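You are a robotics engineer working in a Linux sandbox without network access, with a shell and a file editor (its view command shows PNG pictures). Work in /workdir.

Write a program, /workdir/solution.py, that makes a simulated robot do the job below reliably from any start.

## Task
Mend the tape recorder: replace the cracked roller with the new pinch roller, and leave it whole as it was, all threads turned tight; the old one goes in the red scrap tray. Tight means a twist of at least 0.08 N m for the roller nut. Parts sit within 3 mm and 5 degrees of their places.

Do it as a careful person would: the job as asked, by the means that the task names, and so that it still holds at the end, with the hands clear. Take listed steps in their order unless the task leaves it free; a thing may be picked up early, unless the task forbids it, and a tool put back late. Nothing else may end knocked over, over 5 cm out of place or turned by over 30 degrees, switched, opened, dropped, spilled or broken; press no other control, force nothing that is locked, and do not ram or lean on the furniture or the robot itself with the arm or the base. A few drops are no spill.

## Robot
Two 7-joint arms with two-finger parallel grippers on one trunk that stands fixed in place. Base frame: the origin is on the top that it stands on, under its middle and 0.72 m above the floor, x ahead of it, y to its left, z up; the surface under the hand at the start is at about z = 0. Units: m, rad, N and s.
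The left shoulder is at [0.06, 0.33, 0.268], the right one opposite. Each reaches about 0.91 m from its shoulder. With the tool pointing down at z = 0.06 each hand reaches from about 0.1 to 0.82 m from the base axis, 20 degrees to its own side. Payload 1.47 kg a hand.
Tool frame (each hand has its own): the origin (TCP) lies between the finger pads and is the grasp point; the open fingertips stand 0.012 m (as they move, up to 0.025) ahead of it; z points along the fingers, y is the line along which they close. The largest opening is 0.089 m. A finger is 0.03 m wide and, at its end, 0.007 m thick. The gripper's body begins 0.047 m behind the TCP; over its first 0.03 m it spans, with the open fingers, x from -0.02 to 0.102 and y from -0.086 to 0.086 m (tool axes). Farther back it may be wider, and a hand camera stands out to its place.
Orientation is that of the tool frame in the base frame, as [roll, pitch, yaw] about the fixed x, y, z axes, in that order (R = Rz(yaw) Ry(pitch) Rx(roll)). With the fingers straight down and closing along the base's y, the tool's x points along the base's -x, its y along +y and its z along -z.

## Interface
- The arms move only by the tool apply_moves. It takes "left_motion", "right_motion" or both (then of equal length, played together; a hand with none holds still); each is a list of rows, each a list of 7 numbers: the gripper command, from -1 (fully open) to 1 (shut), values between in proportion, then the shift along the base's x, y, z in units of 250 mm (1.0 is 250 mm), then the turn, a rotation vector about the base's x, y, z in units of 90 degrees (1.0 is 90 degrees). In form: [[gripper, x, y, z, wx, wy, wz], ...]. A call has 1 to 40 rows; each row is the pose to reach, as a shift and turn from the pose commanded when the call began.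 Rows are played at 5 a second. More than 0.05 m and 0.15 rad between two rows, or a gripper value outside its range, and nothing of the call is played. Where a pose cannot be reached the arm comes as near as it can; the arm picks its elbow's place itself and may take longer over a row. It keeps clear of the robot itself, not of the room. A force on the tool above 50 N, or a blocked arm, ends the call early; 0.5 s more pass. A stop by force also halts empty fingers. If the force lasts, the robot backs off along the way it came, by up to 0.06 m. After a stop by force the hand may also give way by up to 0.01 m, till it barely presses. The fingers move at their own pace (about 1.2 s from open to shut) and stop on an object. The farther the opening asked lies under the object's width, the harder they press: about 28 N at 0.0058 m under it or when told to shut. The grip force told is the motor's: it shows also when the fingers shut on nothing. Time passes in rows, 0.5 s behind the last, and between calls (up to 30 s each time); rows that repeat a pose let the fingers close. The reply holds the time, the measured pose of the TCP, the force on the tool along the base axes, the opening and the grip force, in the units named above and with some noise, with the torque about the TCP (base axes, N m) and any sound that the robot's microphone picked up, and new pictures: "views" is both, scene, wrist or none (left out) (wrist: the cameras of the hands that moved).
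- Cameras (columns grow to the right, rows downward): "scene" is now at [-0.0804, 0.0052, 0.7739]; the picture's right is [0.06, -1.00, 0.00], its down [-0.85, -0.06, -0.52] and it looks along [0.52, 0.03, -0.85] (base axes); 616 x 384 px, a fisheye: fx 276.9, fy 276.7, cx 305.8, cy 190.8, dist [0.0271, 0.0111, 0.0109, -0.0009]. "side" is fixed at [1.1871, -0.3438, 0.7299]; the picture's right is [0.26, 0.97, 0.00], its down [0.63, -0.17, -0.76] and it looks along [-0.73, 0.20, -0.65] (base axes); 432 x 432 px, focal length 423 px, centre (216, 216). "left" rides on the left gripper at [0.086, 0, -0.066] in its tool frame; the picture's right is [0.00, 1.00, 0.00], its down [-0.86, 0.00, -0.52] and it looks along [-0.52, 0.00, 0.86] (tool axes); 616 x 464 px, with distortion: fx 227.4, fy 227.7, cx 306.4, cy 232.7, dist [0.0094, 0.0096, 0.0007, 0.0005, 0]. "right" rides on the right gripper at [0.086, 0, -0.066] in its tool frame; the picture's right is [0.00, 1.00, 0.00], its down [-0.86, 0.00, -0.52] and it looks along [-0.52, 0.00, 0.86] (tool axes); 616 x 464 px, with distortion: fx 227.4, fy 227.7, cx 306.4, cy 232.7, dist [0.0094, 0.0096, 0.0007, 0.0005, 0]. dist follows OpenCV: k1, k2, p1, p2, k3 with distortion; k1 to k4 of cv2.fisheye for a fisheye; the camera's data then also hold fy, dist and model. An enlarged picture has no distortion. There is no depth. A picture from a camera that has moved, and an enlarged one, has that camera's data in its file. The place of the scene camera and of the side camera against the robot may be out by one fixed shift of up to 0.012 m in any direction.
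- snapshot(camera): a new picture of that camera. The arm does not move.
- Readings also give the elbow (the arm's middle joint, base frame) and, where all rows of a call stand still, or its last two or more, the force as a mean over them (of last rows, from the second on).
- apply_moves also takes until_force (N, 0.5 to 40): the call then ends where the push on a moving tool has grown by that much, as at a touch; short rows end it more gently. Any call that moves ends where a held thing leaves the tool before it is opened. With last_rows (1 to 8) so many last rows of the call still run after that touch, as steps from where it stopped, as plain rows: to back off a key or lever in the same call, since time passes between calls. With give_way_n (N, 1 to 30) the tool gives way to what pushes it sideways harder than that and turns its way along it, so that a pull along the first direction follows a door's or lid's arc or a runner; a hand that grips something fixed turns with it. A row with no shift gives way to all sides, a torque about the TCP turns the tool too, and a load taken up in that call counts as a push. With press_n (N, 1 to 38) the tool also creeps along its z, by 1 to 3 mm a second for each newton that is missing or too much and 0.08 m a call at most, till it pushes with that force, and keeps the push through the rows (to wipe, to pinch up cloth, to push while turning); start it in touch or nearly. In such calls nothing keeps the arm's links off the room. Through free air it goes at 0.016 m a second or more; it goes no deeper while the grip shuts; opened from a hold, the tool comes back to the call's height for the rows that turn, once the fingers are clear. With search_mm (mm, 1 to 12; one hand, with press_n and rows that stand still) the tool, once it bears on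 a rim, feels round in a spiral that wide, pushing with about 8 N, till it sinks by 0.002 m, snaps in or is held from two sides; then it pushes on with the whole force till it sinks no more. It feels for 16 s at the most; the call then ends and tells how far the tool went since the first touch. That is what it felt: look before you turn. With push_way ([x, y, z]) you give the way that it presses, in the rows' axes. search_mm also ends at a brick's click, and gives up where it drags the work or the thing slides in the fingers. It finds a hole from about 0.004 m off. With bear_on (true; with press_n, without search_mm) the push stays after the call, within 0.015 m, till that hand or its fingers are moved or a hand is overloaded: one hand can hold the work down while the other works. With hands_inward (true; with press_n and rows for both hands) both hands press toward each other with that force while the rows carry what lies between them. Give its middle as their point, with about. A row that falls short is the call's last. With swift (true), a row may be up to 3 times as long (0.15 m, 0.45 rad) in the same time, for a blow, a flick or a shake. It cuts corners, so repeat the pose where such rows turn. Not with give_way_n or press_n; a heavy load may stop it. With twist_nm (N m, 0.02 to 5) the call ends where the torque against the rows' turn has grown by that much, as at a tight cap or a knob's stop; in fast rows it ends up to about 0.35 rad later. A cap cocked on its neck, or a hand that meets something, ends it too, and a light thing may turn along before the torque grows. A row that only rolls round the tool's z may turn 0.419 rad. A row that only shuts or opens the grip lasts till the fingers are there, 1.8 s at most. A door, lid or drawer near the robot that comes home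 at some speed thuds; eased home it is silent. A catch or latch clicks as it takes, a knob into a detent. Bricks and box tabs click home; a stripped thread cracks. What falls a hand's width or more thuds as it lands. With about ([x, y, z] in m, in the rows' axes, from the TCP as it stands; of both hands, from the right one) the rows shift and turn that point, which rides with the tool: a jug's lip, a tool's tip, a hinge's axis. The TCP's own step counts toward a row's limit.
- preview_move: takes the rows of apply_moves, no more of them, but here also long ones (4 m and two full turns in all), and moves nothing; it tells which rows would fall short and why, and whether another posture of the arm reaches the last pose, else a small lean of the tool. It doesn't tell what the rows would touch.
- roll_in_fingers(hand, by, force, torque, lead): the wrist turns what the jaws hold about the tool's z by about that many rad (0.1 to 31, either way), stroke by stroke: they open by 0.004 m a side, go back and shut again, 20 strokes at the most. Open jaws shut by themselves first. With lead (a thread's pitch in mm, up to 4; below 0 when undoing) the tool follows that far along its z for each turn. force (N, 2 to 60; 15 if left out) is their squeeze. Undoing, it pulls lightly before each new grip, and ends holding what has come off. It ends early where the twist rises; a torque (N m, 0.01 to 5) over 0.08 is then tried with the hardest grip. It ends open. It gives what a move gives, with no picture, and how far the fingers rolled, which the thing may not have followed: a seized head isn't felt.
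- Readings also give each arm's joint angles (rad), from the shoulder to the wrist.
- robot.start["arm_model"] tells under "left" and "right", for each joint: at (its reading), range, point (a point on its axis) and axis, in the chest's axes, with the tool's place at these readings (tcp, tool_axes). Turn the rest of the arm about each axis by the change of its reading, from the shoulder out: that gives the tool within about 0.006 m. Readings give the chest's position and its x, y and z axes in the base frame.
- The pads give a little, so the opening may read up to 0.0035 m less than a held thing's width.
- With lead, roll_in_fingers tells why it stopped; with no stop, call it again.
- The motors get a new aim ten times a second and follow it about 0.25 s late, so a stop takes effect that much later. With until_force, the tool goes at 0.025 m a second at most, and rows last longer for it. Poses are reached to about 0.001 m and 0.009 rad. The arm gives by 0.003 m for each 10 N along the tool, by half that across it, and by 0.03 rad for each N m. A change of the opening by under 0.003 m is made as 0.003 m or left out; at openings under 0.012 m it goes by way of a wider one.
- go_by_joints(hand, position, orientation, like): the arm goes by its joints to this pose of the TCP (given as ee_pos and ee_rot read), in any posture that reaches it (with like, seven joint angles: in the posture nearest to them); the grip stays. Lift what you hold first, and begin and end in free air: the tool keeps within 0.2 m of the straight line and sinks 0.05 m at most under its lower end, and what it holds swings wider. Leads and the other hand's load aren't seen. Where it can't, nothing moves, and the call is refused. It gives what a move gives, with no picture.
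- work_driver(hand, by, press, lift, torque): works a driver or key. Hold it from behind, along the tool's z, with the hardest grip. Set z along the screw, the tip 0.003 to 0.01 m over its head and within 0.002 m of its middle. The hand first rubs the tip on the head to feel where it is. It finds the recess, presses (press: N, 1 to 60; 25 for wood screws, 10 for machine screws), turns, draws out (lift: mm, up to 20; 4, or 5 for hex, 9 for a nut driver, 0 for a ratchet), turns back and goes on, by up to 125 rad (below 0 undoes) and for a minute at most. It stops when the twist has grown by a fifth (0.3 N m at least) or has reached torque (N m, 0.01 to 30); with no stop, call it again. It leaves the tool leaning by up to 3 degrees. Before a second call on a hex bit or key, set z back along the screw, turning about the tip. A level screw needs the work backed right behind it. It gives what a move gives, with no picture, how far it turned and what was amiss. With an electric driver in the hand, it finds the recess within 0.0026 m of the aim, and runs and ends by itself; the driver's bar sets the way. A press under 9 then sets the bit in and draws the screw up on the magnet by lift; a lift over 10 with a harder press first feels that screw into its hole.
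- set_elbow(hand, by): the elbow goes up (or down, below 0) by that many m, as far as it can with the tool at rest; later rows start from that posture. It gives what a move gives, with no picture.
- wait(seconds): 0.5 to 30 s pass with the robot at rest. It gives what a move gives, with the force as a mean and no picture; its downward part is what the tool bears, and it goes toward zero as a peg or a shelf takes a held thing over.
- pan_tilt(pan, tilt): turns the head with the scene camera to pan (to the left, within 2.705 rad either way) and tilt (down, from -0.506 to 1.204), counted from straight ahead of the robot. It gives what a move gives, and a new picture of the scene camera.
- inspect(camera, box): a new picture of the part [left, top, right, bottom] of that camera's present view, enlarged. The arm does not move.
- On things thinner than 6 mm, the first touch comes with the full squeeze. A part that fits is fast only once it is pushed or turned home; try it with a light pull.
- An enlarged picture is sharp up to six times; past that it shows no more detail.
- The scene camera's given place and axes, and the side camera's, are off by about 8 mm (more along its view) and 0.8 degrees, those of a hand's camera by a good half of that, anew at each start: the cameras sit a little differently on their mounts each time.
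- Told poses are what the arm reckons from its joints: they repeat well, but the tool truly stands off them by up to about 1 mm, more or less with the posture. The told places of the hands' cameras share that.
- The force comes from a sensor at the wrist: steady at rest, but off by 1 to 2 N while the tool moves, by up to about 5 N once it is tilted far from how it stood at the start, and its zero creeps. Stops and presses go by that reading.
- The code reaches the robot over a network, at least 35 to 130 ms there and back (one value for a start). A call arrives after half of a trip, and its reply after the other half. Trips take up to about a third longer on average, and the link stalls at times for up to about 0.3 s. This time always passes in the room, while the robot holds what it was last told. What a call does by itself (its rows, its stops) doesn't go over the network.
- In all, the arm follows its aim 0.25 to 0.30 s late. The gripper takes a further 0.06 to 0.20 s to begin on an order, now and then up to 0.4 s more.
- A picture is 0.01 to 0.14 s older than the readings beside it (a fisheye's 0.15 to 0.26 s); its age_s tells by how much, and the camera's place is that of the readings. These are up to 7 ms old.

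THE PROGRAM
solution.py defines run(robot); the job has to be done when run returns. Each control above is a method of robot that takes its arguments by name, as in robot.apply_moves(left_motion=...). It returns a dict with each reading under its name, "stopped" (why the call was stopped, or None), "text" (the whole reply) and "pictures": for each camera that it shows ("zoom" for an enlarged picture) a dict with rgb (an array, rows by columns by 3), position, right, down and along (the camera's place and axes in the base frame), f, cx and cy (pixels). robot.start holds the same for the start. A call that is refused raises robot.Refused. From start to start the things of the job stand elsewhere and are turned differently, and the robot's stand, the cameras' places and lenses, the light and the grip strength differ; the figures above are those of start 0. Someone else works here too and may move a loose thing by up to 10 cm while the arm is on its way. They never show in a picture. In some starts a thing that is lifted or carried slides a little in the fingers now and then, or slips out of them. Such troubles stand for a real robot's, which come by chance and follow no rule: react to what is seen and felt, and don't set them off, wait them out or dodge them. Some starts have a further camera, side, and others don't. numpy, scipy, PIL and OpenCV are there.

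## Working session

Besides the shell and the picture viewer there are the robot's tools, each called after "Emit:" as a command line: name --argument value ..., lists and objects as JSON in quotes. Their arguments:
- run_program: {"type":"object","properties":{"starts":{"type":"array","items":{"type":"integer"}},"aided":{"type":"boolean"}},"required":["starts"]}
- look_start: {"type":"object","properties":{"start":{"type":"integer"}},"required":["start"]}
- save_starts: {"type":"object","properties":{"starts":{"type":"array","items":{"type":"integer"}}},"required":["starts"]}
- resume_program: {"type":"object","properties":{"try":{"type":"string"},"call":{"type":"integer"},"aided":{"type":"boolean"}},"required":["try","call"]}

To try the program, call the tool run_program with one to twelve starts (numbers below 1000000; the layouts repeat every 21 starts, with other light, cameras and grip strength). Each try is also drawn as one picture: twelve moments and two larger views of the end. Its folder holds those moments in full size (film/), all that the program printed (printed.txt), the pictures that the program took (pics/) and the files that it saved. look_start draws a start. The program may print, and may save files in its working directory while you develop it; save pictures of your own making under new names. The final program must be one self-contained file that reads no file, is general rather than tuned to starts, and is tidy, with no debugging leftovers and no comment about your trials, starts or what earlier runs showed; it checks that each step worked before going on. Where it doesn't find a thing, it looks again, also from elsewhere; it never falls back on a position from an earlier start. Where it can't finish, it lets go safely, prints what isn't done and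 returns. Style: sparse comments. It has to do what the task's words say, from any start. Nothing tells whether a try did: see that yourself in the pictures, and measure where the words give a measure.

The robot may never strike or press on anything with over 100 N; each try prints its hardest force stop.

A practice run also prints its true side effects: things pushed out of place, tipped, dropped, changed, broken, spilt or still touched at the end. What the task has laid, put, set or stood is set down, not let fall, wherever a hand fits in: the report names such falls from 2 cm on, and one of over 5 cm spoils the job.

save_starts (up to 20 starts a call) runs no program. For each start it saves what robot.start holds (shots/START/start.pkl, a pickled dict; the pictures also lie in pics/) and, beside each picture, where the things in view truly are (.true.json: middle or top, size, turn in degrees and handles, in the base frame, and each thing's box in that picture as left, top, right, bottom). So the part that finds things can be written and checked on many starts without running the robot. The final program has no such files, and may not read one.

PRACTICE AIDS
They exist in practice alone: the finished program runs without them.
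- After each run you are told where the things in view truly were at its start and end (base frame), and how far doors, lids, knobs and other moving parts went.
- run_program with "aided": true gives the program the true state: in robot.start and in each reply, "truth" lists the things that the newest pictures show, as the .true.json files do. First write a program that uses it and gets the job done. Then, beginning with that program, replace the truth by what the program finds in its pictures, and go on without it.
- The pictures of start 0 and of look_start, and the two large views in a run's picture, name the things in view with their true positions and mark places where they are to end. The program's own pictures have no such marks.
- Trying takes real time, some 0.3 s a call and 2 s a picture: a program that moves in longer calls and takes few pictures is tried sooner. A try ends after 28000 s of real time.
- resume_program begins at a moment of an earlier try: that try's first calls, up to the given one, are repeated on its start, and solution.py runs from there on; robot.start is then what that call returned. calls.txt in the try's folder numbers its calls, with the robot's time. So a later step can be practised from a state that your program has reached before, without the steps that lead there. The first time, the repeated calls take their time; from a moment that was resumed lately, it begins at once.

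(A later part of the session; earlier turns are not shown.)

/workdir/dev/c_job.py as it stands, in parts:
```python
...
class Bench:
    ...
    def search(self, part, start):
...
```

Emit:
run_program --starts '[2,4,6,7,10,14,15,16,17,19,20,21]' --aided true

```text
start 2: the program ran to its end; ended at 582 s after 164 calls; force stops 0; side effects: none; picture: runs/023_start2/film.png
truly, at the start (base frame, m): tape recorder middle [0.514, 0.065, 0.061], turned -176.0 degrees; pinch roller middle [0.725, 0.139, 0.014], turned -176.0 degrees; head cover middle [0.511, 0.123, 0.101], turned -176.0 degrees; red scrap tray inside top [0.267, 0.088, 0.012], turned -176.0 degrees; repair board middle [0.514, 0.065, 0.004], turned -176.0 degrees; red scrap tray middle [0.267, 0.088, 0.019], turned -176.0 degrees; recorder leaflet middle [0.658, -0.232, 0.107], turned 180.0 degrees
truly, at the end (base frame, m): tape recorder middle [0.515, 0.065, 0.061], turned -176.0 degrees; pinch roller middle [0.475, 0.124, 0.095], turned 121.0 degrees; roller nut middle [0.475, 0.124, 0.108], turned 3.0 degrees; head cover middle [0.511, 0.123, 0.101], turned -176.0 degrees; cracked roller middle [0.27, 0.088, 0.018], turned 169.0 degrees; red scrap tray inside top [0.268, 0.088, 0.012], turned -176.0 degrees

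start 4: the program ran to its end; ended at 584 s after 166 calls; force stops 0; side effects: none; picture: runs/023_start4/film.png
truly, at the start (base frame, m): tape recorder middle [0.517, 0.001, 0.061], turned -174.0 degrees; pinch roller middle [0.725, 0.082, 0.014], turned -174.0 degrees; head cover middle [0.511, 0.059, 0.101], turned -174.0 degrees; red scrap tray inside top [0.269, 0.017, 0.012], turned -174.0 degrees; red scrap tray middle [0.269, 0.017, 0.019], turned -174.0 degrees; repair board middle [0.517, 0.001, 0.004], turned -174.0 degrees; recorder leaflet middle [0.653, -0.301, 0.107], turned -178.0 degrees
truly, at the end (base frame, m): tape recorder middle [0.517, 0.001, 0.061], turned -174.0 degrees; pinch roller middle [0.475, 0.059, 0.095], turned 124.0 degrees; roller nut middle [0.475, 0.059, 0.108], turned 47.0 degrees; head cover middle [0.511, 0.059, 0.101], turned -175.0 degrees; cracked roller middle [0.271, 0.015, 0.018], turned 177.0 degrees; red scrap tray inside top [0.269, 0.017, 0.012], turned -174.0 degrees

start 6: the program ran to its end; ended at 588 s after 164 calls; force stops 0; side effects: none; picture: runs/023_start6/film.png
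truly, at the start (base frame, m): tape recorder middle [0.451, 0.066, 0.061], turned 169.0 degrees; pinch roller middle [0.674, 0.084, 0.014], turned 169.0 degrees; head cover middle [0.463, 0.123, 0.101], turned 169.0 degrees; red scrap tray inside top [0.219, 0.153, 0.012], turned 169.0 degrees; red scrap tray middle [0.219, 0.153, 0.019], turned 169.0 degrees; repair board middle [0.451, 0.066, 0.004], turned 169.0 degrees; recorder leaflet middle [0.668, -0.236, 0.107], turned -175.0 degrees
truly, at the end (base frame, m): tape recorder middle [0.451, 0.066, 0.061], turned 169.0 degrees; pinch roller middle [0.428, 0.134, 0.095], turned 98.0 degrees; roller nut middle [0.428, 0.134, 0.108], turned 3.0 degrees; head cover middle [0.463, 0.123, 0.101], turned 169.0 degrees; cracked roller middle [0.221, 0.152, 0.018], turned 161.0 degrees; red scrap tray inside top [0.219, 0.153, 0.012], turned 169.0 degrees

start 7: the program ran to its end; ended at 587 s after 163 calls; force stops 0; side effects: none; picture: runs/023_start7/film.png
truly, at the start (base frame, m): tape recorder middle [0.412, -0.008, 0.061], turned 168.0 degrees; pinch roller middle [0.635, 0.006, 0.014], turned 168.0 degrees; head cover middle [0.424, 0.048, 0.101], turned 168.0 degrees; red scrap tray inside top [0.181, 0.081, 0.012], turned 168.0 degrees; red scrap tray middle [0.181, 0.081, 0.019], turned 168.0 degrees; repair board middle [0.412, -0.008, 0.004], turned 168.0 degrees
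truly, at the end (base frame, m): tape recorder middle [0.412, -0.009, 0.061], turned 168.0 degrees; pinch roller middle [0.39, 0.059, 0.095], turned 104.0 degrees; roller nut middle [0.39, 0.06, 0.108], turned -10.0 degrees; head cover middle [0.424, 0.048, 0.101], turned 168.0 degrees; cracked roller middle [0.182, 0.081, 0.018], turned 156.0 degrees; red scrap tray inside top [0.181, 0.081, 0.012], turned 168.0 degrees

start 10: the program ran to its end; ended at 596 s after 169 calls; force stops 0; side effects: none; picture: runs/023_start10/film.png
truly, at the start (base frame, m): tape recorder middle [0.465, 0.051, 0.061], turned -178.0 degrees; pinch roller middle [0.679, 0.117, 0.014], turned -178.0 degrees; head cover middle [0.464, 0.109, 0.101], turned -178.0 degrees; red scrap tray inside top [0.219, 0.084, 0.012], turned -178.0 degrees; repair board middle [0.465, 0.051, 0.004], turned -178.0 degrees; red scrap tray middle [0.219, 0.084, 0.019], turned -178.0 degrees; recorder leaflet middle [0.68, -0.238, 0.107], turned -174.0 degrees
truly, at the end (base frame, m): tape recorder middle [0.465, 0.051, 0.061], turned -178.0 degrees; pinch roller middle [0.428, 0.112, 0.095], turned 123.0 degrees; roller nut middle [0.428, 0.112, 0.108], turned -47.0 degrees; head cover middle [0.464, 0.109, 0.101], turned -178.0 degrees; cracked roller middle [0.222, 0.082, 0.018], turned 167.0 degrees; red scrap tray inside top [0.219, 0.085, 0.012], turned -178.0 degrees

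start 14: the program ran to its end; ended at 566 s after 165 calls; force stops 0; side effects: none; picture: runs/023_start14/film.png
truly, at the start (base frame, m): tape recorder middle [0.513, -0.018, 0.061], turned -172.0 degrees; pinch roller middle [0.717, 0.072, 0.014], turned -172.0 degrees; head cover middle [0.504, 0.04, 0.101], turned -172.0 degrees; red scrap tray inside top [0.264, -0.013, 0.012], turned -172.0 degrees; repair board middle [0.513, -0.018, 0.004], turned -172.0 degrees; red scrap tray middle [0.264, -0.013, 0.019], turned -172.0 degrees; recorder leaflet middle [0.735, -0.305, 0.107], turned 178.0 degrees
truly, at the end (base frame, m): tape recorder middle [0.513, -0.018, 0.061], turned -172.0 degrees; pinch roller middle [0.469, 0.038, 0.095], turned 128.0 degrees; roller nut middle [0.468, 0.038, 0.108], turned 27.0 degrees; head cover middle [0.504, 0.039, 0.101], turned -172.0 degrees; cracked roller middle [0.267, -0.015, 0.018], turned -179.0 degrees; red scrap tray inside top [0.265, -0.013, 0.012], turned -172.0 degrees

start 15: the program ran to its end; ended at 582 s after 165 calls; force stops 0; side effects: none; picture: runs/023_start15/film.png
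truly, at the start (base frame, m): tape recorder middle [0.444, 0.104, 0.061], turned -174.0 degrees; pinch roller middle [0.652, 0.185, 0.014], turned -174.0 degrees; head cover middle [0.438, 0.162, 0.101], turned -174.0 degrees; red scrap tray inside top [0.196, 0.119, 0.012], turned -174.0 degrees; repair board middle [0.444, 0.104, 0.004], turned -174.0 degrees; red scrap tray middle [0.196, 0.119, 0.019], turned -174.0 degrees
truly, at the end (base frame, m): tape recorder middle [0.444, 0.104, 0.061], turned -174.0 degrees; pinch roller middle [0.402, 0.162, 0.095], turned 124.0 degrees; roller nut middle [0.402, 0.162, 0.108], turned -16.0 degrees; head cover middle [0.438, 0.162, 0.101], turned -174.0 degrees; cracked roller middle [0.198, 0.116, 0.018], turned 177.0 degrees; red scrap tray inside top [0.196, 0.119, 0.012], turned -174.0 degrees

start 16: the program ran to its end; ended at 593 s after 165 calls; force stops 0; side effects: none; picture: runs/023_start16/film.png
truly, at the start (base frame, m): tape recorder middle [0.442, 0.135, 0.061], turned -178.0 degrees; pinch roller middle [0.654, 0.204, 0.014], turned -178.0 degrees; head cover middle [0.44, 0.193, 0.101], turned -178.0 degrees; red scrap tray inside top [0.196, 0.165, 0.012], turned -178.0 degrees; repair board middle [0.442, 0.135, 0.004], turned -178.0 degrees; red scrap tray middle [0.196, 0.165, 0.019], turned -178.0 degrees; recorder leaflet middle [0.699, -0.23, 0.107], turned -155.0 degrees
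truly, at the end (base frame, m): tape recorder middle [0.442, 0.135, 0.061], turned -178.0 degrees; pinch roller middle [0.404, 0.195, 0.095], turned 118.0 degrees; roller nut middle [0.404, 0.195, 0.108], turned -166.0 degrees; head cover middle [0.44, 0.193, 0.101], turned -178.0 degrees; cracked roller middle [0.198, 0.162, 0.018], turned 170.0 degrees; red scrap tray inside top [0.196, 0.165, 0.012], turned -178.0 degrees
truly, parts that move: white carton left wall turns from 90 (shut) to 0 (open) degrees: 2 at the start, 2 to 2 on the way, 2 at the end; white carton left bottom flap turns from 90 (shut) to 0 (open) degrees: 0 at the start, 0 to 0 on the way, 0 at the end; white carton front bottom flap turns from 90 (shut) to 0 (open) degrees: 0 at the start, 0 to 0 on the way, 0 at the end; white carton back wall turns from 90 (shut) to 0 (open) degrees: 178 at the start, 178 to 178 on the way, 178 at the end; white carton back bottom flap turns from 90 (shut) to 0 (open) degrees: 0 at the start, 0 to 0 on the way, 0 at the end

start 17: the program ran to its end; ended at 578 s after 164 calls; force stops 0; side effects: none; picture: runs/023_start17/film.png
truly, at the start (base frame, m): tape recorder middle [0.492, 0.084, 0.061], turned 165.0 degrees; pinch roller middle [0.715, 0.085, 0.014], turned 165.0 degrees; head cover middle [0.507, 0.14, 0.101], turned 165.0 degrees; red scrap tray inside top [0.266, 0.187, 0.012], turned 165.0 degrees; red scrap tray middle [0.266, 0.187, 0.019], turned 165.0 degrees; repair board middle [0.492, 0.084, 0.004], turned 165.0 degrees
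truly, at the end (base frame, m): tape recorder middle [0.492, 0.084, 0.061], turned 165.0 degrees; pinch roller middle [0.474, 0.153, 0.095], turned 105.0 degrees; roller nut middle [0.474, 0.153, 0.108], turned 153.0 degrees; head cover middle [0.508, 0.14, 0.101], turned 165.0 degrees; cracked roller middle [0.268, 0.186, 0.018], turned 150.0 degrees; red scrap tray inside top [0.266, 0.187, 0.012], turned 165.0 degrees; red scrap tray middle [0.266, 0.187, 0.019], turned 165.0 degrees
truly, parts that move: white carton left bottom flap turns from 90 (shut) to 0 (open) degrees: 0 at the start, 0 to 0 on the way, 0 at the end; white carton back bottom flap turns from 90 (shut) to 0 (open) degrees: 0 at the start, 0 to 0 on the way, 0 at the end; white carton front bottom flap turns from 90 (shut) to 0 (open) degrees: 0 at the start, 0 to 0 on the way, 0 at the end

start 19: the program ran to its end; ended at 619 s after 171 calls; force stops 0; side effects: none; picture: runs/023_start19/film.png
truly, at the start (base frame, m): tape recorder middle [0.485, 0.128, 0.061], turned 175.0 degrees; pinch roller middle [0.704, 0.171, 0.014], turned 175.0 degrees; head cover middle [0.489, 0.186, 0.101], turned 175.0 degrees; red scrap tray inside top [0.244, 0.187, 0.012], turned 175.0 degrees; repair board middle [0.485, 0.128, 0.004], turned 175.0 degrees; red scrap tray middle [0.244, 0.187, 0.019], turned 175.0 degrees; recorder leaflet middle [0.694, -0.26, 0.107], turned 160.0 degrees
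truly, at the end (base frame, m): tape recorder middle [0.483, 0.13, 0.061], turned 176.0 degrees; pinch roller middle [0.451, 0.194, 0.095], turned 112.0 degrees; roller nut middle [0.451, 0.195, 0.108], turned 1.0 degrees; head cover middle [0.487, 0.188, 0.101], turned 176.0 degrees; cracked roller middle [0.246, 0.188, 0.018], turned 156.0 degrees; red scrap tray inside top [0.244, 0.188, 0.012], turned 175.0 degrees; red scrap tray middle [0.244, 0.188, 0.019], turned 175.0 degrees

start 20: the program ran to its end; ended at 605 s after 180 calls; force stops 0; side effects: none; picture: runs/023_start20/film.png
truly, at the start (base frame, m): tape recorder middle [0.471, 0.08, 0.061], turned 171.0 degrees; pinch roller middle [0.693, 0.107, 0.014], turned 171.0 degrees; head cover middle [0.48, 0.138, 0.101], turned 171.0 degrees; red scrap tray inside top [0.235, 0.157, 0.012], turned 171.0 degrees; red scrap tray middle [0.235, 0.157, 0.019], turned 171.0 degrees; repair board middle [0.471, 0.08, 0.004], turned 171.0 degrees
truly, at the end (base frame, m): tape recorder middle [0.471, 0.08, 0.061], turned 171.0 degrees; pinch roller middle [0.445, 0.147, 0.095], turned 97.0 degrees; roller nut middle [0.445, 0.147, 0.108], turned -6.0 degrees; head cover middle [0.48, 0.138, 0.101], turned 172.0 degrees; cracked roller middle [0.237, 0.153, 0.018], turned 163.0 degrees; red scrap tray inside top [0.235, 0.157, 0.012], turned 171.0 degrees

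start 21: the program ran to its end; ended at 576 s after 168 calls; force stops 0; side effects: none; picture: runs/023_start21/film.png
truly, at the start (base frame, m): tape recorder middle [0.513, -0.146, 0.061], turned 140.0 degrees; pinch roller middle [0.716, -0.238, 0.014], turned 140.0 degrees; head cover middle [0.55, -0.102, 0.101], turned 140.0 degrees; red scrap tray inside top [0.35, 0.042, 0.012], turned 140.0 degrees; recorder leaflet middle [0.391, -0.496, 0.107], turned 134.0 degrees; red scrap tray middle [0.35, 0.042, 0.019], turned 140.0 degrees; repair board middle [0.513, -0.146, 0.004], turned 140.0 degrees
truly, at the end (base frame, m): tape recorder middle [0.513, -0.146, 0.061], turned 140.0 degrees; pinch roller middle [0.525, -0.075, 0.095], turned -170.0 degrees; roller nut middle [0.525, -0.076, 0.108], turned 6.0 degrees; head cover middle [0.55, -0.102, 0.101], turned 140.0 degrees; cracked roller middle [0.353, 0.043, 0.018], turned 161.0 degrees; red scrap tray inside top [0.35, 0.042, 0.012], turned 140.0 degrees; recorder leaflet middle [0.391, -0.496, 0.107], turned 134.0 degrees
```

```bash
cd /workdir; cat > dev/sum.sh <<'E'
#!/bin/sh
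cd /workdir
for d in runs/$1_*; do echo "== $d $(grep -c '^done' $d/printed.txt) done; min $(grep -o 'el=[0-9.]*' $d/printed.txt | sort | head -1); $(grep -c plan $d/printed.txt) plans; $(grep -c search_mm $d/printed.txt) searches; $(grep real $d/printed.txt)"; grep -n -E "setback|NOT DONE|Traceback|Error|thud|crack$" $d/printed.txt | cut -c1-220
grep -E "confirm.* grip " $d/printed.txt | python3 -c "
import sys,re
for l in sys.stdin:
    m=re.search(r'grip \[(.*?)\] \[(.*?)\]',l); g=[float(x) for x in m[1].split()]
    if g[2]>(41 if 'cover' in l else 30.5): print('   slid', l.split('guess')[0].strip(), m[0])
"; grep -E "confirm.*-> None" $d/printed.txt | cut -c1-200; done
E
chmod +x dev/sum.sh; dev/sum.sh 023
```

```text
== runs/023_start10 7 done; min el=0.42; 12 plans; 2 searches; real 1145
  #23 confirm head cover guess [  0.3 -58.2  83.5] -> None ['1.00', 70, 31, 57, '1.00', 70, 31, 57]  ['T[ -0.4 -57.1 101. ] 0']
== runs/023_start14 7 done; min el=0.39; 12 plans; 2 searches; real 968
== runs/023_start15 7 done; min el=0.46; 12 plans; 1 searches; real 1016
== runs/023_start16 7 done; min el=0.46; 12 plans; 2 searches; real 1108
   slid #149 confirm head cover grip [-0.1 -0.3 45.1] [-0.3  0.   0. ]
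== runs/023_start17 7 done; min el=0.39; 12 plans; 2 searches; real 1098
== runs/023_start19 7 done; min el=0.41; 12 plans; 2 searches; real 1102
== runs/023_start2 7 done; min el=0.41; 12 plans; 1 searches; real 1020
== runs/023_start20 7 done; min el=0.39; 13 plans; 3 searches; real 1066
  #35 confirm head cover guess [245.   76.    8.3] -> None ['1.00', 100, 27, 73, '1.00', 100, 27, 73]  ['T[245.5  74.6  26. ] 0']
  #92 confirm new roller guess [-215.2  -59.9    8.4] -> None ['1.00', 25, 23, 23, '1.00', 26, 17, 22]  ['T[-201.2  -30.5   14. ] 0']
  #151 confirm head cover guess [245.2  74.2   6.6] -> None ['1.00', 100, 19, 70, '1.00', 100, 19, 70]  ['T[245.2  74.3  25.9] 0']
== runs/023_start21 7 done; min el=0.41; 12 plans; 2 searches; real 1020
== runs/023_start4 7 done; min el=0.39; 12 plans; 2 searches; real 1010
   slid #30 confirm head cover grip [-0.7  0.2 45.6] [ 0.  -0.1  0. ]
== runs/023_start6 7 done; min el=0.42; 12 plans; 0 searches; real 1080
== runs/023_start7 7 done; min el=0.42; 12 plans; 1 searches; real 1030
```

```bash
cd /workdir; grep -v "^   #" runs/023_start19/printed.txt | grep -E "track|done"; sed -n '/done: fit the new roller/,$p' runs/023_start19/printed.txt | cut -c1-230
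```

```text
  #7 track [487.2 126.2  -2.4] 176.02 [0.92, 0.86]
  #9 track [482.  127.7  -2.1] 176.11 [0.81, 0.87]
  #11 track [484.8 126.5  -2.6] 176.04 [0.77, 0.76]
  #13 track [488.9 128.1  -2.6] 176.07 [0.93, 0.81]
  #15 track [486.1 132.3  -2.4] 175.91 [0.89, 0.83]
done: find the tape recorder
done: take the head cover off
  #37 track [484.6 129.2  -0. ] 175.52 [0.76, 0.89]
done: take the roller nut off
done: put the cracked roller in the scrap tray
  #97 track [484.7 129.    0.3] 175.58 [0.59, 0.92]
done: fit the new roller
  #116 track [484.9 129.    0. ] 175.56 [0.6, 0.92]
  #122 track [482.5 130.5  -0. ] 176.16 [0.62, 0.91]
done: screw the roller nut tight
  #155 track [482.6 131.   -0.1] 176.16 [0.35, 0.83]
  #169 track [482.6 131.   -0.2] 176.21 [0.8, 0.84]
done: press the head cover on
done: fit the new roller
  #105 confirm roller nut guess [104.8 -40.3  82.9] -> [105.5 -40.1  82.7] tilt 0.7 yaw -175.6 ['1.00', 82, 100, 81, '1.00', 82, 100, 81]  ['T[104.  -39.1  88.7] 0']
  plan roller nut p=[105.5 -40.1 110.6] yaw_r=102 wrist=-58 tilt=0 crowd=0.57 extra=None cpu=0.5
   #106 t=360.6 appl 4  p=[106.  -39.9 162.4] F=[0.5, 0.4, 0.0] Mz=0.0 gap=0.0348 j7=-1.035 el=0.56 
   #107 t=361.6 appl 2  p=[106.1 -40.3 146.5] F=[0.7, 0.2, 0.2] Mz=0.0 gap=0.0348 j7=-1.033 el=0.56 
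  #108 confirm roller nut guess [105.5 -40.1  82.7] -> [104.8 -40.1  82.7] tilt 0.6 yaw -175.6 ['1.00', 90, 100, 89, '1.00', 90, 100, 89]  ['T[104.  -39.1  88.7] 0']
   #109 t=362.9 appl 2  p=[104.5 -40.4 146.7] F=[0.3, 0.0, -0.1] Mz=0.0 gap=0.0348 j7=-1.042 el=0.56 
   #110 t=365.6 appl 10 {'until_force': 5} p=[104.5 -40.4 110.4] F=[0.3, 0.3, 0.0] Mz=0.0 gap=0.0348 j7=-1.035 el=0.57 
   #111 t=367.5 appl 3  p=[104.5 -40.3 110.4] F=[0.5, 0.5, 0.4] Mz=0.0 gap=0.0216 j7=-1.035 el=0.57 
   #112 t=370.4 appl 11  p=[104.5 -39.9 147.3] F=[0.4, 0.5, -0.7] Mz=-0.01 gap=0.0216 j7=-1.042 el=0.56 
  plan roller nut p=[ 35.7 -62.2 134.7] yaw_r=105 wrist=-63 tilt=0 crowd=0.06 extra=None cpu=0.1
   #113 t=371.9 appl 4  p=[ 35.2 -62.5 162. ] F=[0.2, 0.4, 0.0] Mz=-0.01 gap=0.0216 j7=-1.066 el=0.56 
   #114 t=373.0 appl 2  p=[ 35.5 -61.7 149.5] F=[0.6, 0.1, 0.1] Mz=0.0 gap=0.0216 j7=-1.063 el=0.56 
  #115 confirm roller nut guess [ 35.9 -61.5 121.8] -> [ 35.4 -61.9 121.7] tilt 0.7 yaw -172.5 ['1.00', 84, 100, 88, '1.00', 84, 100, 88, '1.00', 84, 100, 88, '1.00', 84, 100, 88] grip [-0.2 -0.2 27.8] [-0.3 -0.6  0. ] ['T[ 35.4 -
  #116 track [484.9 129.    0. ] 175.56 [0.6, 0.92]
  #117 confirm roller nut guess [ 35.7 -61.8 122. ] -> [ 35.7 -62.  122.2] tilt 0.6 yaw -172.5 ['1.00', 87, 100, 91, '1.00', 87, 100, 91, '1.00', 87, 100, 91, '1.00', 87, 100, 91] grip [-0.3 -0.2 27.6] [-0.3 -0.6  0. ] ['T[ 35.7 -
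   #118 t=375.1 appl 2  p=[ 37.  -61.5 144.7] F=[0.6, 0.4, -0.2] Mz=0.01 gap=0.0216 j7=-1.07 el=0.56 
   #119 t=377.6 appl 16 {'until_force': 4} p=[ 36.5 -62.2 140. ] F=[0.0, 0.9, -0.6] Mz=0.0 gap=0.0216 j7=-1.07 el=0.56 
   #120 t=394.0 appl 3 {'press_n': 6, 'search_mm': 3} p=[ 40.2 -64.  133.8] F=[0.6, -0.3, 0.3] Mz=-0.02 gap=0.0212 j7=-1.052 el=0.56 ['the left tool went since the first touch: [-0.0036, 0.0017, -0.0005]', 'stopped in row 3 (left 
   #121 t=395.7 appl 5  p=[ 40.6 -64.2 150.1] F=[0.9, 0.1, 0.1] Mz=-0.01 gap=0.0212 j7=-1.054 el=0.56 
  #122 track [482.5 130.5  -0. ] 176.16 [0.62, 0.91]
  #123 confirm roller nut guess [ 36.8 -63.6 122.6] -> [ 36.5 -63.2 122.5] tilt 0.5 yaw -172.6 ['0.91', 91, 100, 92, '0.91', 91, 100, 92, '0.91', 91, 100, 92, '0.91', 89, 100, 91] grip [ 0.1 -0.4 27.7] [-0.6 -0.5  0. ] ['T[ 35.7 -
   #124 t=397.4 appl 2  p=[ 36.4 -62.5 144.4] F=[0.4, 0.4, -0.1] Mz=0.0 gap=0.0212 j7=-1.066 el=0.56 
   #125 t=400.9 appl 15 {'until_force': 4} p=[ 36.7 -62.9 134.1] F=[0.7, 0.5, 0.4] Mz=0.0 gap=0.0212 j7=-1.066 el=0.56 
   #126 t=402.6 appl 3  p=[ 36.6 -62.  134.1] F=[0.7, 0.4, -0.1] Mz=-0.01 gap=0.0344 j7=-1.063 el=0.56 
  #127 confirm roller nut guess [ 35.9 -62.7 106.5] -> [ 36.3 -63.1 106.5] tilt 0.5 yaw -172.6 ['1.00', 81, 100, 88, '1.00', 87, 100, 91]  ['T[ 35.7 -61.3 113. ] 0']
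   #128 t=403.9 appl 2  p=[ 36.5 -62.2 134.1] F=[0.6, 0.4, -0.1] Mz=-0.02 gap=0.0344 j7=-1.052 el=0.56 
   #129 t=466.4 roll  {'by': 31, 'lead': 0.8, 'force': 20, 'torque': 0.12} p=[ 36.5 -62.  133.2] F=[0.3, 0.6, 0.3] Mz=-0.01 gap=0.0324 j7=-2.632 el=0.56 ['fingers rolled: 17.279', 'strokes: 7']
  #130 confirm roller nut guess [ 36.3 -63.1 106.5] -> [ 35.6 -62.9 104.6] tilt 0.6 yaw -0.0 ['1.00', 92, 100, 92, '1.00', 98, 100, 99]  ['T[ 35.7 -61.3 110. ] 0']
   #131 t=467.6 appl 2  p=[ 35.6 -63.5 132.2] F=[0.3, 0.5, 0.0] Mz=-0.01 gap=0.0324 j7=-2.604 el=0.56 
   #132 t=528.4 roll  {'by': 31, 'lead': 0.8, 'force': 20, 'torque': 0.12} p=[ 36.3 -62.2 129.2] F=[0.5, 0.4, 0.2] Mz=-0.01 gap=0.0324 j7=-2.597 el=0.56 ['fingers rolled: 15.708', 'strokes: 6']
  #133 confirm roller nut guess [ 35.6 -62.9 104.6] -> [ 35.3 -62.9 102.8] tilt 0.6 yaw -0.0 ['1.00', 93, 92, 90, '1.00', 92, 96, 92]  ['T[ 35.7 -62.3 108. ] 0']
   #134 t=529.6 appl 2  p=[ 35.7 -62.8 130.9] F=[0.8, 0.4, 0.1] Mz=-0.01 gap=0.0324 j7=-2.604 el=0.56 
   #135 t=564.0 roll  {'by': 31, 'lead': 0.8, 'force': 20, 'torque': 0.12} p=[ 36.1 -62.  129.9] F=[0.2, 0.0, 0.3] Mz=-0.01 gap=0.0324 j7=0.07 el=0.56 ['fingers rolled: 4.468', 'strokes: 4', 'stopped: the twist at the wrist rose t
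  #136 confirm roller nut guess [ 35.3 -62.9 102.8] -> [ 36.5 -62.6 101.6] tilt 0.6 yaw 0.0 ['1.00', 100, 100, 99, '1.00', 100, 100, 100]  ['T[ 35.7 -62.3 108. ] 0']
   #137 t=565.3 appl 2  p=[ 36.2 -63.1 129.9] F=[0.5, 0.0, 0.1] Mz=-0.01 gap=0.0324 j7=0.072 el=0.56 
   #138 t=567.2 appl 3  p=[ 36.5 -62.1 129.7] F=[-0.6, -2.3, 0.4] Mz=-0.01 gap=0.0212 j7=0.07 el=0.56 
   #139 t=568.1 appl 1  p=[ 36.5 -62.1 129.7] F=[-0.4, -2.3, 0.3] Mz=-0.01 gap=0.0212 j7=0.07 el=0.56 
   #140 t=569.0 appl 1  p=[ 36.5 -62.1 129.7] F=[-0.1, -0.9, 0.3] Mz=0.13 gap=0.0212 j7=0.066 el=0.56 
   #141 t=570.5 appl 3  p=[ 36.5 -62.1 129.7] F=[0.2, 0.1, 0.4] Mz=0.0 gap=0.0344 j7=0.066 el=0.56 
   #142 t=571.9 appl 4  p=[ 37.  -62.3 169.9] F=[0.1, 0.1, 0.0] Mz=-0.01 gap=0.0344 j7=0.054 el=0.56 
done: screw the roller nut tight
   #143 t=574.4 appl 9  p=[245.1  74.9 179.7] F=[0.3, 0.6, 0.1] Mz=-0.02 gap=0.0344 j7=-0.18 el=0.55 
  #144 confirm head cover guess [244.4  75.1   7.5] -> [242.7  73.1   7.4] tilt 0.4 yaw -0.7 ['1.00', 100, 93, 97, '1.00', 100, 93, 97]  ['T[243.   74.9  26. ] 0']
  plan head cover p=[242.7  73.1  46. ] yaw_r=179 wrist=40 tilt=0 crowd=0.14 extra=None cpu=0.0
   #145 t=578.0 appl 9  p=[242.2  73.4 163.1] F=[0.1, 0.5, 0.7] Mz=-0.01 gap=0.0716 j7=0.613 el=0.54 
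   #146 t=579.5 appl 4  p=[242.8  73.2  82.3] F=[0.3, -0.1, 0.5] Mz=0.0 gap=0.0716 j7=0.646 el=0.56 
  #147 confirm head cover guess [242.7  73.1   7.4] -> [243.1  73.9   7.6] tilt 0.1 yaw -0.6 ['1.00', 100, 48, 80, '1.00', 100, 48, 80]  ['T[243.   74.9  26. ] 0']
   #148 t=580.8 appl 2  p=[242.8  74.1  82.2] F=[0.2, -0.2, 0.3] Mz=-0.01 gap=0.0716 j7=0.649 el=0.56 
   #149 t=583.5 appl 10 {'until_force': 5} p=[243.   73.6  46.1] F=[0.2, 0.1, 0.2] Mz=-0.01 gap=0.0716 j7=0.712 el=0.56 
   #150 t=585.4 appl 3  p=[243.   73.5  46.3] F=[0.4, -0.2, 0.5] Mz=0.0 gap=0.0528 j7=0.717 el=0.56 
   #151 t=588.2 appl 11  p=[243.1  73.6  82.1] F=[0.3, 0.1, -0.3] Mz=-0.01 gap=0.0528 j7=0.653 el=0.56 
  plan head cover p=[ -0.1 -58.3 121.7] yaw_r=-180 wrist=1 tilt=0 crowd=0.00 extra=None cpu=0.0
   #152 t=591.1 appl 11  p=[ -0.3 -58.7 171.2] F=[0.5, 0.0, -0.1] Mz=0.0 gap=0.0528 j7=0.246 el=0.56 
   #153 t=592.5 appl 2  p=[ -0.  -58.2 161.7] F=[-0.1, 0.1, -0.2] Mz=0.0 gap=0.0528 j7=0.251 el=0.56 
  #154 confirm head cover guess [ -0.  -57.8 123. ] -> [  0.1 -58.6 123.2] tilt 0.2 yaw -0.0 ['0.91', 96, 40, 75, '0.91', 76, 34, 59, '1.00', 75, 37, 60, '0.91', 96, 40, 75] grip [-0.4 -0.5 38.6] [ 0.2 -0.2  0. ] ['T[ -0.7 -57.7 1
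  #155 track [482.6 131.   -0.1] 176.16 [0.35, 0.83]
   #156 t=594.2 appl 2  p=[ -0.3 -57.9 157.5] F=[0.6, 0.4, 0.2] Mz=-0.02 gap=0.0528 j7=0.253 el=0.56 
   #157 t=600.1 appl 26 {'until_force': 4} p=[ -0.4 -57.6 122.9] F=[-0.4, 0.1, 0.9] Mz=-0.01 gap=0.0528 j7=0.267 el=0.56 
   #158 t=601.4 appl 3  p=[ -0.5 -57.6 122.7] F=[-2.1, 0.7, 4.2] Mz=0.01 gap=0.0528 j7=0.271 el=0.56 
   #159 t=602.7 appl 3  p=[ -0.6 -57.6 122.6] F=[-3.4, 1.0, 6.5] Mz=0.01 gap=0.0528 j7=0.271 el=0.56 
   #160 t=604.0 appl 3  p=[ -0.6 -57.5 122.6] F=[-3.2, 1.4, 9.7] Mz=-0.01 gap=0.0528 j7=0.271 el=0.56 
   #161 t=605.3 appl 3  p=[ -0.7 -57.5 122.5] F=[-5.1, 2.1, 13.9] Mz=0.0 gap=0.0528 j7=0.271 el=0.56 
   #162 t=606.6 appl 3  p=[ -0.7 -57.5 122.5] F=[-4.6, 0.8, 16.7] Mz=0.03 gap=0.0528 j7=0.271 el=0.56 
   #163 t=607.9 appl 3  p=[ -0.7 -57.5 122.5] F=[-5.6, 1.2, 18.8] Mz=0.04 gap=0.0528 j7=0.271 el=0.56 
   #164 t=609.1 appl 3  p=[ -0.7 -57.6 122.4] F=[-5.5, 1.4, 21.8] Mz=0.03 gap=0.0528 j7=0.271 el=0.56 
   #165 t=610.4 appl 3  p=[ -0.  -57.6 121.5] F=[-6.5, 1.9, 24.0] Mz=0.02 gap=0.0528 j7=0.271 el=0.56 ['heard: snap']
   #166 t=612.3 appl 6  p=[ -0.  -57.6 121.5] F=[0.5, 0.1, 0.6] Mz=0.0 gap=0.0528 j7=0.272 el=0.56 
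   #167 t=614.0 appl 3  p=[ -0.1 -57.6 121.5] F=[0.2, 0.1, 0.2] Mz=-0.01 gap=0.0712 j7=0.272 el=0.56 
   #168 t=615.7 appl 5  p=[  0.3 -57.3 171.8] F=[0.6, 0.2, 0.0] Mz=-0.01 gap=0.0712 j7=0.25 el=0.56 
  #169 track [482.6 131.   -0.2] 176.21 [0.8, 0.84]
  #170 confirm head cover guess [  0.1 -58.   82.9] -> [  0.2 -57.2  83. ] tilt 1.1 yaw 0.1 ['1.00', 87, 56, 76, '1.00', 87, 56, 76]  ['T[ -0.6 -57.2 101.2] 0']
done: press the head cover on
   #171 t=619.2 appl 12  p=[ 139.6 -240.5  399.7] F=[0.2, 0.1, 0.3] Mz=-0.02 gap=0.0712 j7=0.033 el=0.55 
real 1102
                                                                                                                                                                                                                                      
```

```bash
cd /workdir; sed -n '20,62p' runs/023_start20/printed.txt | cut -c1-230; ls runs/023_start20/pics | grep png | head -30 | tr '\n' ' '; ls runs/023_start10/pics | grep png | head -20 | tr '\n' ' '
```

```text
  survey left [470.9  79.5   0. ] 171.29 mount [ 6.1 -4.4  1. ] [ 1.3  0.2 -1.6]
done: find the tape recorder
   #16 t=43.3 appl 20  p=[239.9  -0.1 210.1] F=[0.3, -0.1, 0.1] Mz=0.0 gap=0.0889 j7=0.051 el=0.53 
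    sweep [(0.92, [0.244, -0.038, 0.008]), (0.57, [0.189, 0.065, 0.008]), (0.55, [0.272, 0.066, 0.008])]
  #18 confirm scrap tray guess [243.7 -38.    8. ] -> [243.  -37.7  10.9] tilt 0.0 yaw -179.8 ['1.00', 96, 96, 96, '1.00', 96, 96, 96, 0.42]  ['T[244.9 -40.8  19. ] 0']
   #19 t=46.4 appl 9  p=[  0.1 -58.6 180.3] F=[-0.2, -0.3, 0.1] Mz=0.01 gap=0.0889 j7=-0.035 el=0.56 
  #20 confirm head cover guess [  0. -58.  83.] -> [  0.1 -57.3  82.5] tilt 1.4 yaw -0.1 ['1.00', 92, 86, 90, '1.00', 92, 86, 90]  ['T[ -0.1 -59.2 101. ] 0']
  plan head cover p=[  0.1 -57.3 121.1] yaw_r=180 wrist=16 tilt=0 crowd=0.00 extra=None cpu=0.0
   #21 t=48.6 appl 5  p=[ -0.1 -56.2 163.1] F=[0.0, -0.2, 0.2] Mz=0.0 gap=0.0707 j7=0.269 el=0.56 
   #22 t=49.6 appl 2  p=[ -0.1 -57.4 156.5] F=[-0.2, -0.1, 0.2] Mz=0.0 gap=0.0707 j7=0.264 el=0.56 
  #23 confirm head cover guess [  0.1 -57.3  82.5] -> [ -0.2 -57.7  83.7] tilt 0.6 yaw -0.0 ['1.00', 75, 48, 66, '1.00', 83, 50, 71]  ['T[ -0.1 -59.2 101. ] 0']
   #24 t=50.9 appl 2  p=[ -0.2 -57.4 158.9] F=[0.0, -0.3, -0.1] Mz=0.0 gap=0.0707 j7=0.264 el=0.56 
   #25 t=53.5 appl 10 {'until_force': 5} p=[ -0.1 -57.9 121.7] F=[-0.2, -0.2, 0.0] Mz=0.01 gap=0.0707 j7=0.244 el=0.55 
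   #26 t=55.3 appl 3  p=[ -0.2 -58.5 122.2] F=[-0.5, 2.6, 0.5] Mz=-0.02 gap=0.0528 j7=0.239 el=0.55 
   #27 t=58.1 appl 11  p=[ -0.1 -58.  158.3] F=[0.0, -0.2, -0.4] Mz=0.0 gap=0.0528 j7=0.258 el=0.56 ['heard: pop']
  plan head cover p=[245.   74.3  46.5] yaw_r=180 wrist=51 tilt=0 crowd=0.07 extra=0.0 cpu=0.0
   #28 t=60.6 appl 9  p=[245.3  74.  171.5] F=[0.1, -0.3, -0.3] Mz=0.0 gap=0.0528 j7=0.878 el=0.56 
   #29 t=62.0 appl 4  p=[244.9  73.9  76.8] F=[0.0, -0.1, -0.1] Mz=0.01 gap=0.0528 j7=0.883 el=0.57 
  #30 confirm head cover guess [244.9  74.6  38.3] -> [245.   74.7  37.7] tilt 0.5 yaw 0.0 ['0.91', 98, 57, 80, '0.91', 98, 57, 80, '0.91', 98, 57, 80, '0.91', 98, 57, 80] grip [-0.1  0.8 39.1] [-0.1 -0.4  0. ] ['T[244.6  73.4  56
   #31 t=63.5 appl 2  p=[245.1  73.9  71.9] F=[0.1, -0.1, -0.2] Mz=0.01 gap=0.0528 j7=0.897 el=0.57 
   #32 t=67.9 appl 25 {'until_force': 3} p=[245.2  75.1  47.4] F=[0.1, -0.2, 0.6] Mz=0.0 gap=0.0528 j7=0.908 el=0.56 
   #33 t=69.5 appl 3  p=[245.2  75.   47.4] F=[0.2, -0.1, 0.0] Mz=0.01 gap=0.0712 j7=0.908 el=0.56 
   #34 t=71.1 appl 5  p=[245.4  74.   92.6] F=[0.2, -0.2, -0.1] Mz=0.0 gap=0.0712 j7=0.885 el=0.56 
  #35 confirm head cover guess [245.   76.    8.3] -> None ['1.00', 100, 27, 73, '1.00', 100, 27, 73]  ['T[245.5  74.6  26. ] 0']
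   #36 t=73.9 appl 10  p=[244.3  76.3 209.8] F=[0.0, -0.1, -0.1] Mz=0.0 gap=0.0712 j7=0.049 el=0.55 
    sweep [(0.85, [0.244, 0.078, 0.008]), (0.58, [0.244, 0.107, 0.008]), (0.51, [0.243, 0.048, 0.008])]
    sweep [(0.3, [0.136, 0.061, 0.085]), (0.28, [0.124, -0.001, 0.085])]
    sweep [(0.27, [0.143, -0.037, 0.102]), (0.26, [0.141, 0.072, 0.102])]
  #38 confirm head cover guess [244.   78.3   8. ] -> [245.6  74.8   6.8] tilt 0.8 yaw 0.0 ['1.00', 100, 92, 97, '1.00', 100, 89, 95]  ['T[245.5  74.6  26. ] 0']
done: take the head cover off
   #39 t=77.5 appl 9  p=[ 35.7 -62.5 179.5] F=[0.2, -0.4, -0.1] Mz=0.0 gap=0.0712 j7=0.012 el=0.56 
  #40 track [470.5  79.5  -0. ] 171.23 [0.81, 0.89]
  #41 confirm roller nut guess [ 36. -62. 102.] -> [ 36.7 -61.9 101.5] tilt 0.6 yaw 0.0 ['1.00', 84, 100, 90, '1.00', 93, 100, 96]  ['T[ 35.5 -62.8 108. ] 0']
  plan roller nut p=[ 36.7 -61.9 129.4] yaw_r=105 wrist=-56 tilt=0 crowd=0.01 extra=None cpu=0.0
   #42 t=81.0 appl 10  p=[ 37.3 -61.9 164.9] F=[0.1, -0.2, 0.1] Mz=0.0 gap=0.0351 j7=-0.988 el=0.56 
  #43 confirm roller nut guess [ 36.7 -61.9 101.5] -> [ 36.  -62.7 101.4] tilt 0.6 yaw -171.2 ['1.00', 82, 78, 82, '1.00', 84, 78, 82]  ['T[ 35.5 -62.8 108. ] 0']
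   #44 t=82.2 appl 2  p=[ 35.8 -62.7 165.3] F=[0.4, -0.2, 0.2] Mz=0.01 gap=0.0351 j7=-0.997 el=0.56 
   #45 t=84.9 appl 10 {'until_force': 5} p=[ 35.9 -62.2 129.1] F=[0.3, -0.1, 0.2] Mz=0.01 gap=0.0351 j7=-1.021 el=0.56 
   #46 t=158.6 roll  {'by': -31, 'lead': -0.8, 'force': 30} p=[ 35.9 -62.9 131.8] F=[0.4, -0.4, 0.1] Mz=0.0 gap=0.0325 j7=2.642 el=0.56 ['fingers rolled: -16.249', 'strokes: 7']
  #47 confirm roller nut guess [ 36.  -62.7 101.4] -> [ 34.9 -61.7 104.1] tilt 0.4 yaw -171.2 ['1.00', 90, 100, 94, '1.00', 26, 14, 20]  ['T[ 35.5 -62.8 110. ] 0']
   #48 t=159.8 appl 2  p=[ 34.5 -61.9 131.9] F=[0.1, -0.3, 0.4] Mz=0.0 gap=0.0325 j7=2.628 el=0.56 
   #49 t=233.9 roll  {'by': -31, 'lead': -0.8, 'force': 30} p=[ 35.8 -62.8 133.8] F=[0.2, -0.3, 0.0] Mz=0.0 gap=0.0325 j7=2.611 el=0.56 ['fingers rolled: -15.708', 'strokes: 6']
  #50 confirm roller nut guess [ 34.9 -61.7 104.1] -> [ 35.1 -61.8 105.9] tilt 0.4 yaw -171.2 ['1.00', 95, 100, 96, '1.00', 89, 100, 92]  ['T[ 35.5 -62.8 112. ] 0']
000_left.png 000_right.png 000_scene.png 000_side.png 007_scene.png 010_left.png 012_left.png 015_left.png 017_left.png 020_left.png 023_left.png 024_left.png 026_left.png 030_left.png 039_left.png 045_left.png 048_left.png 049_left.png 051_left.png 052_zoom.png 055_zoom.png 060_zoom.png 064_zoom.png 068_zoom.png 073_zoom.png 079_zoom.png 081_left.png 083_zoom.png 086_zoom.png 093_left.png 000_left.png 000_right.png 000_scene.png 000_side.png 007_scene.png 010_left.png 013_left.png 015_left.png 018_left.png 020_left.png 023_left.png 024_left.png 026_left.png 030_left.png 032_left.png 033_left.png 044_left.png 050_left.png 053_left.png 054_zoom.png 
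```

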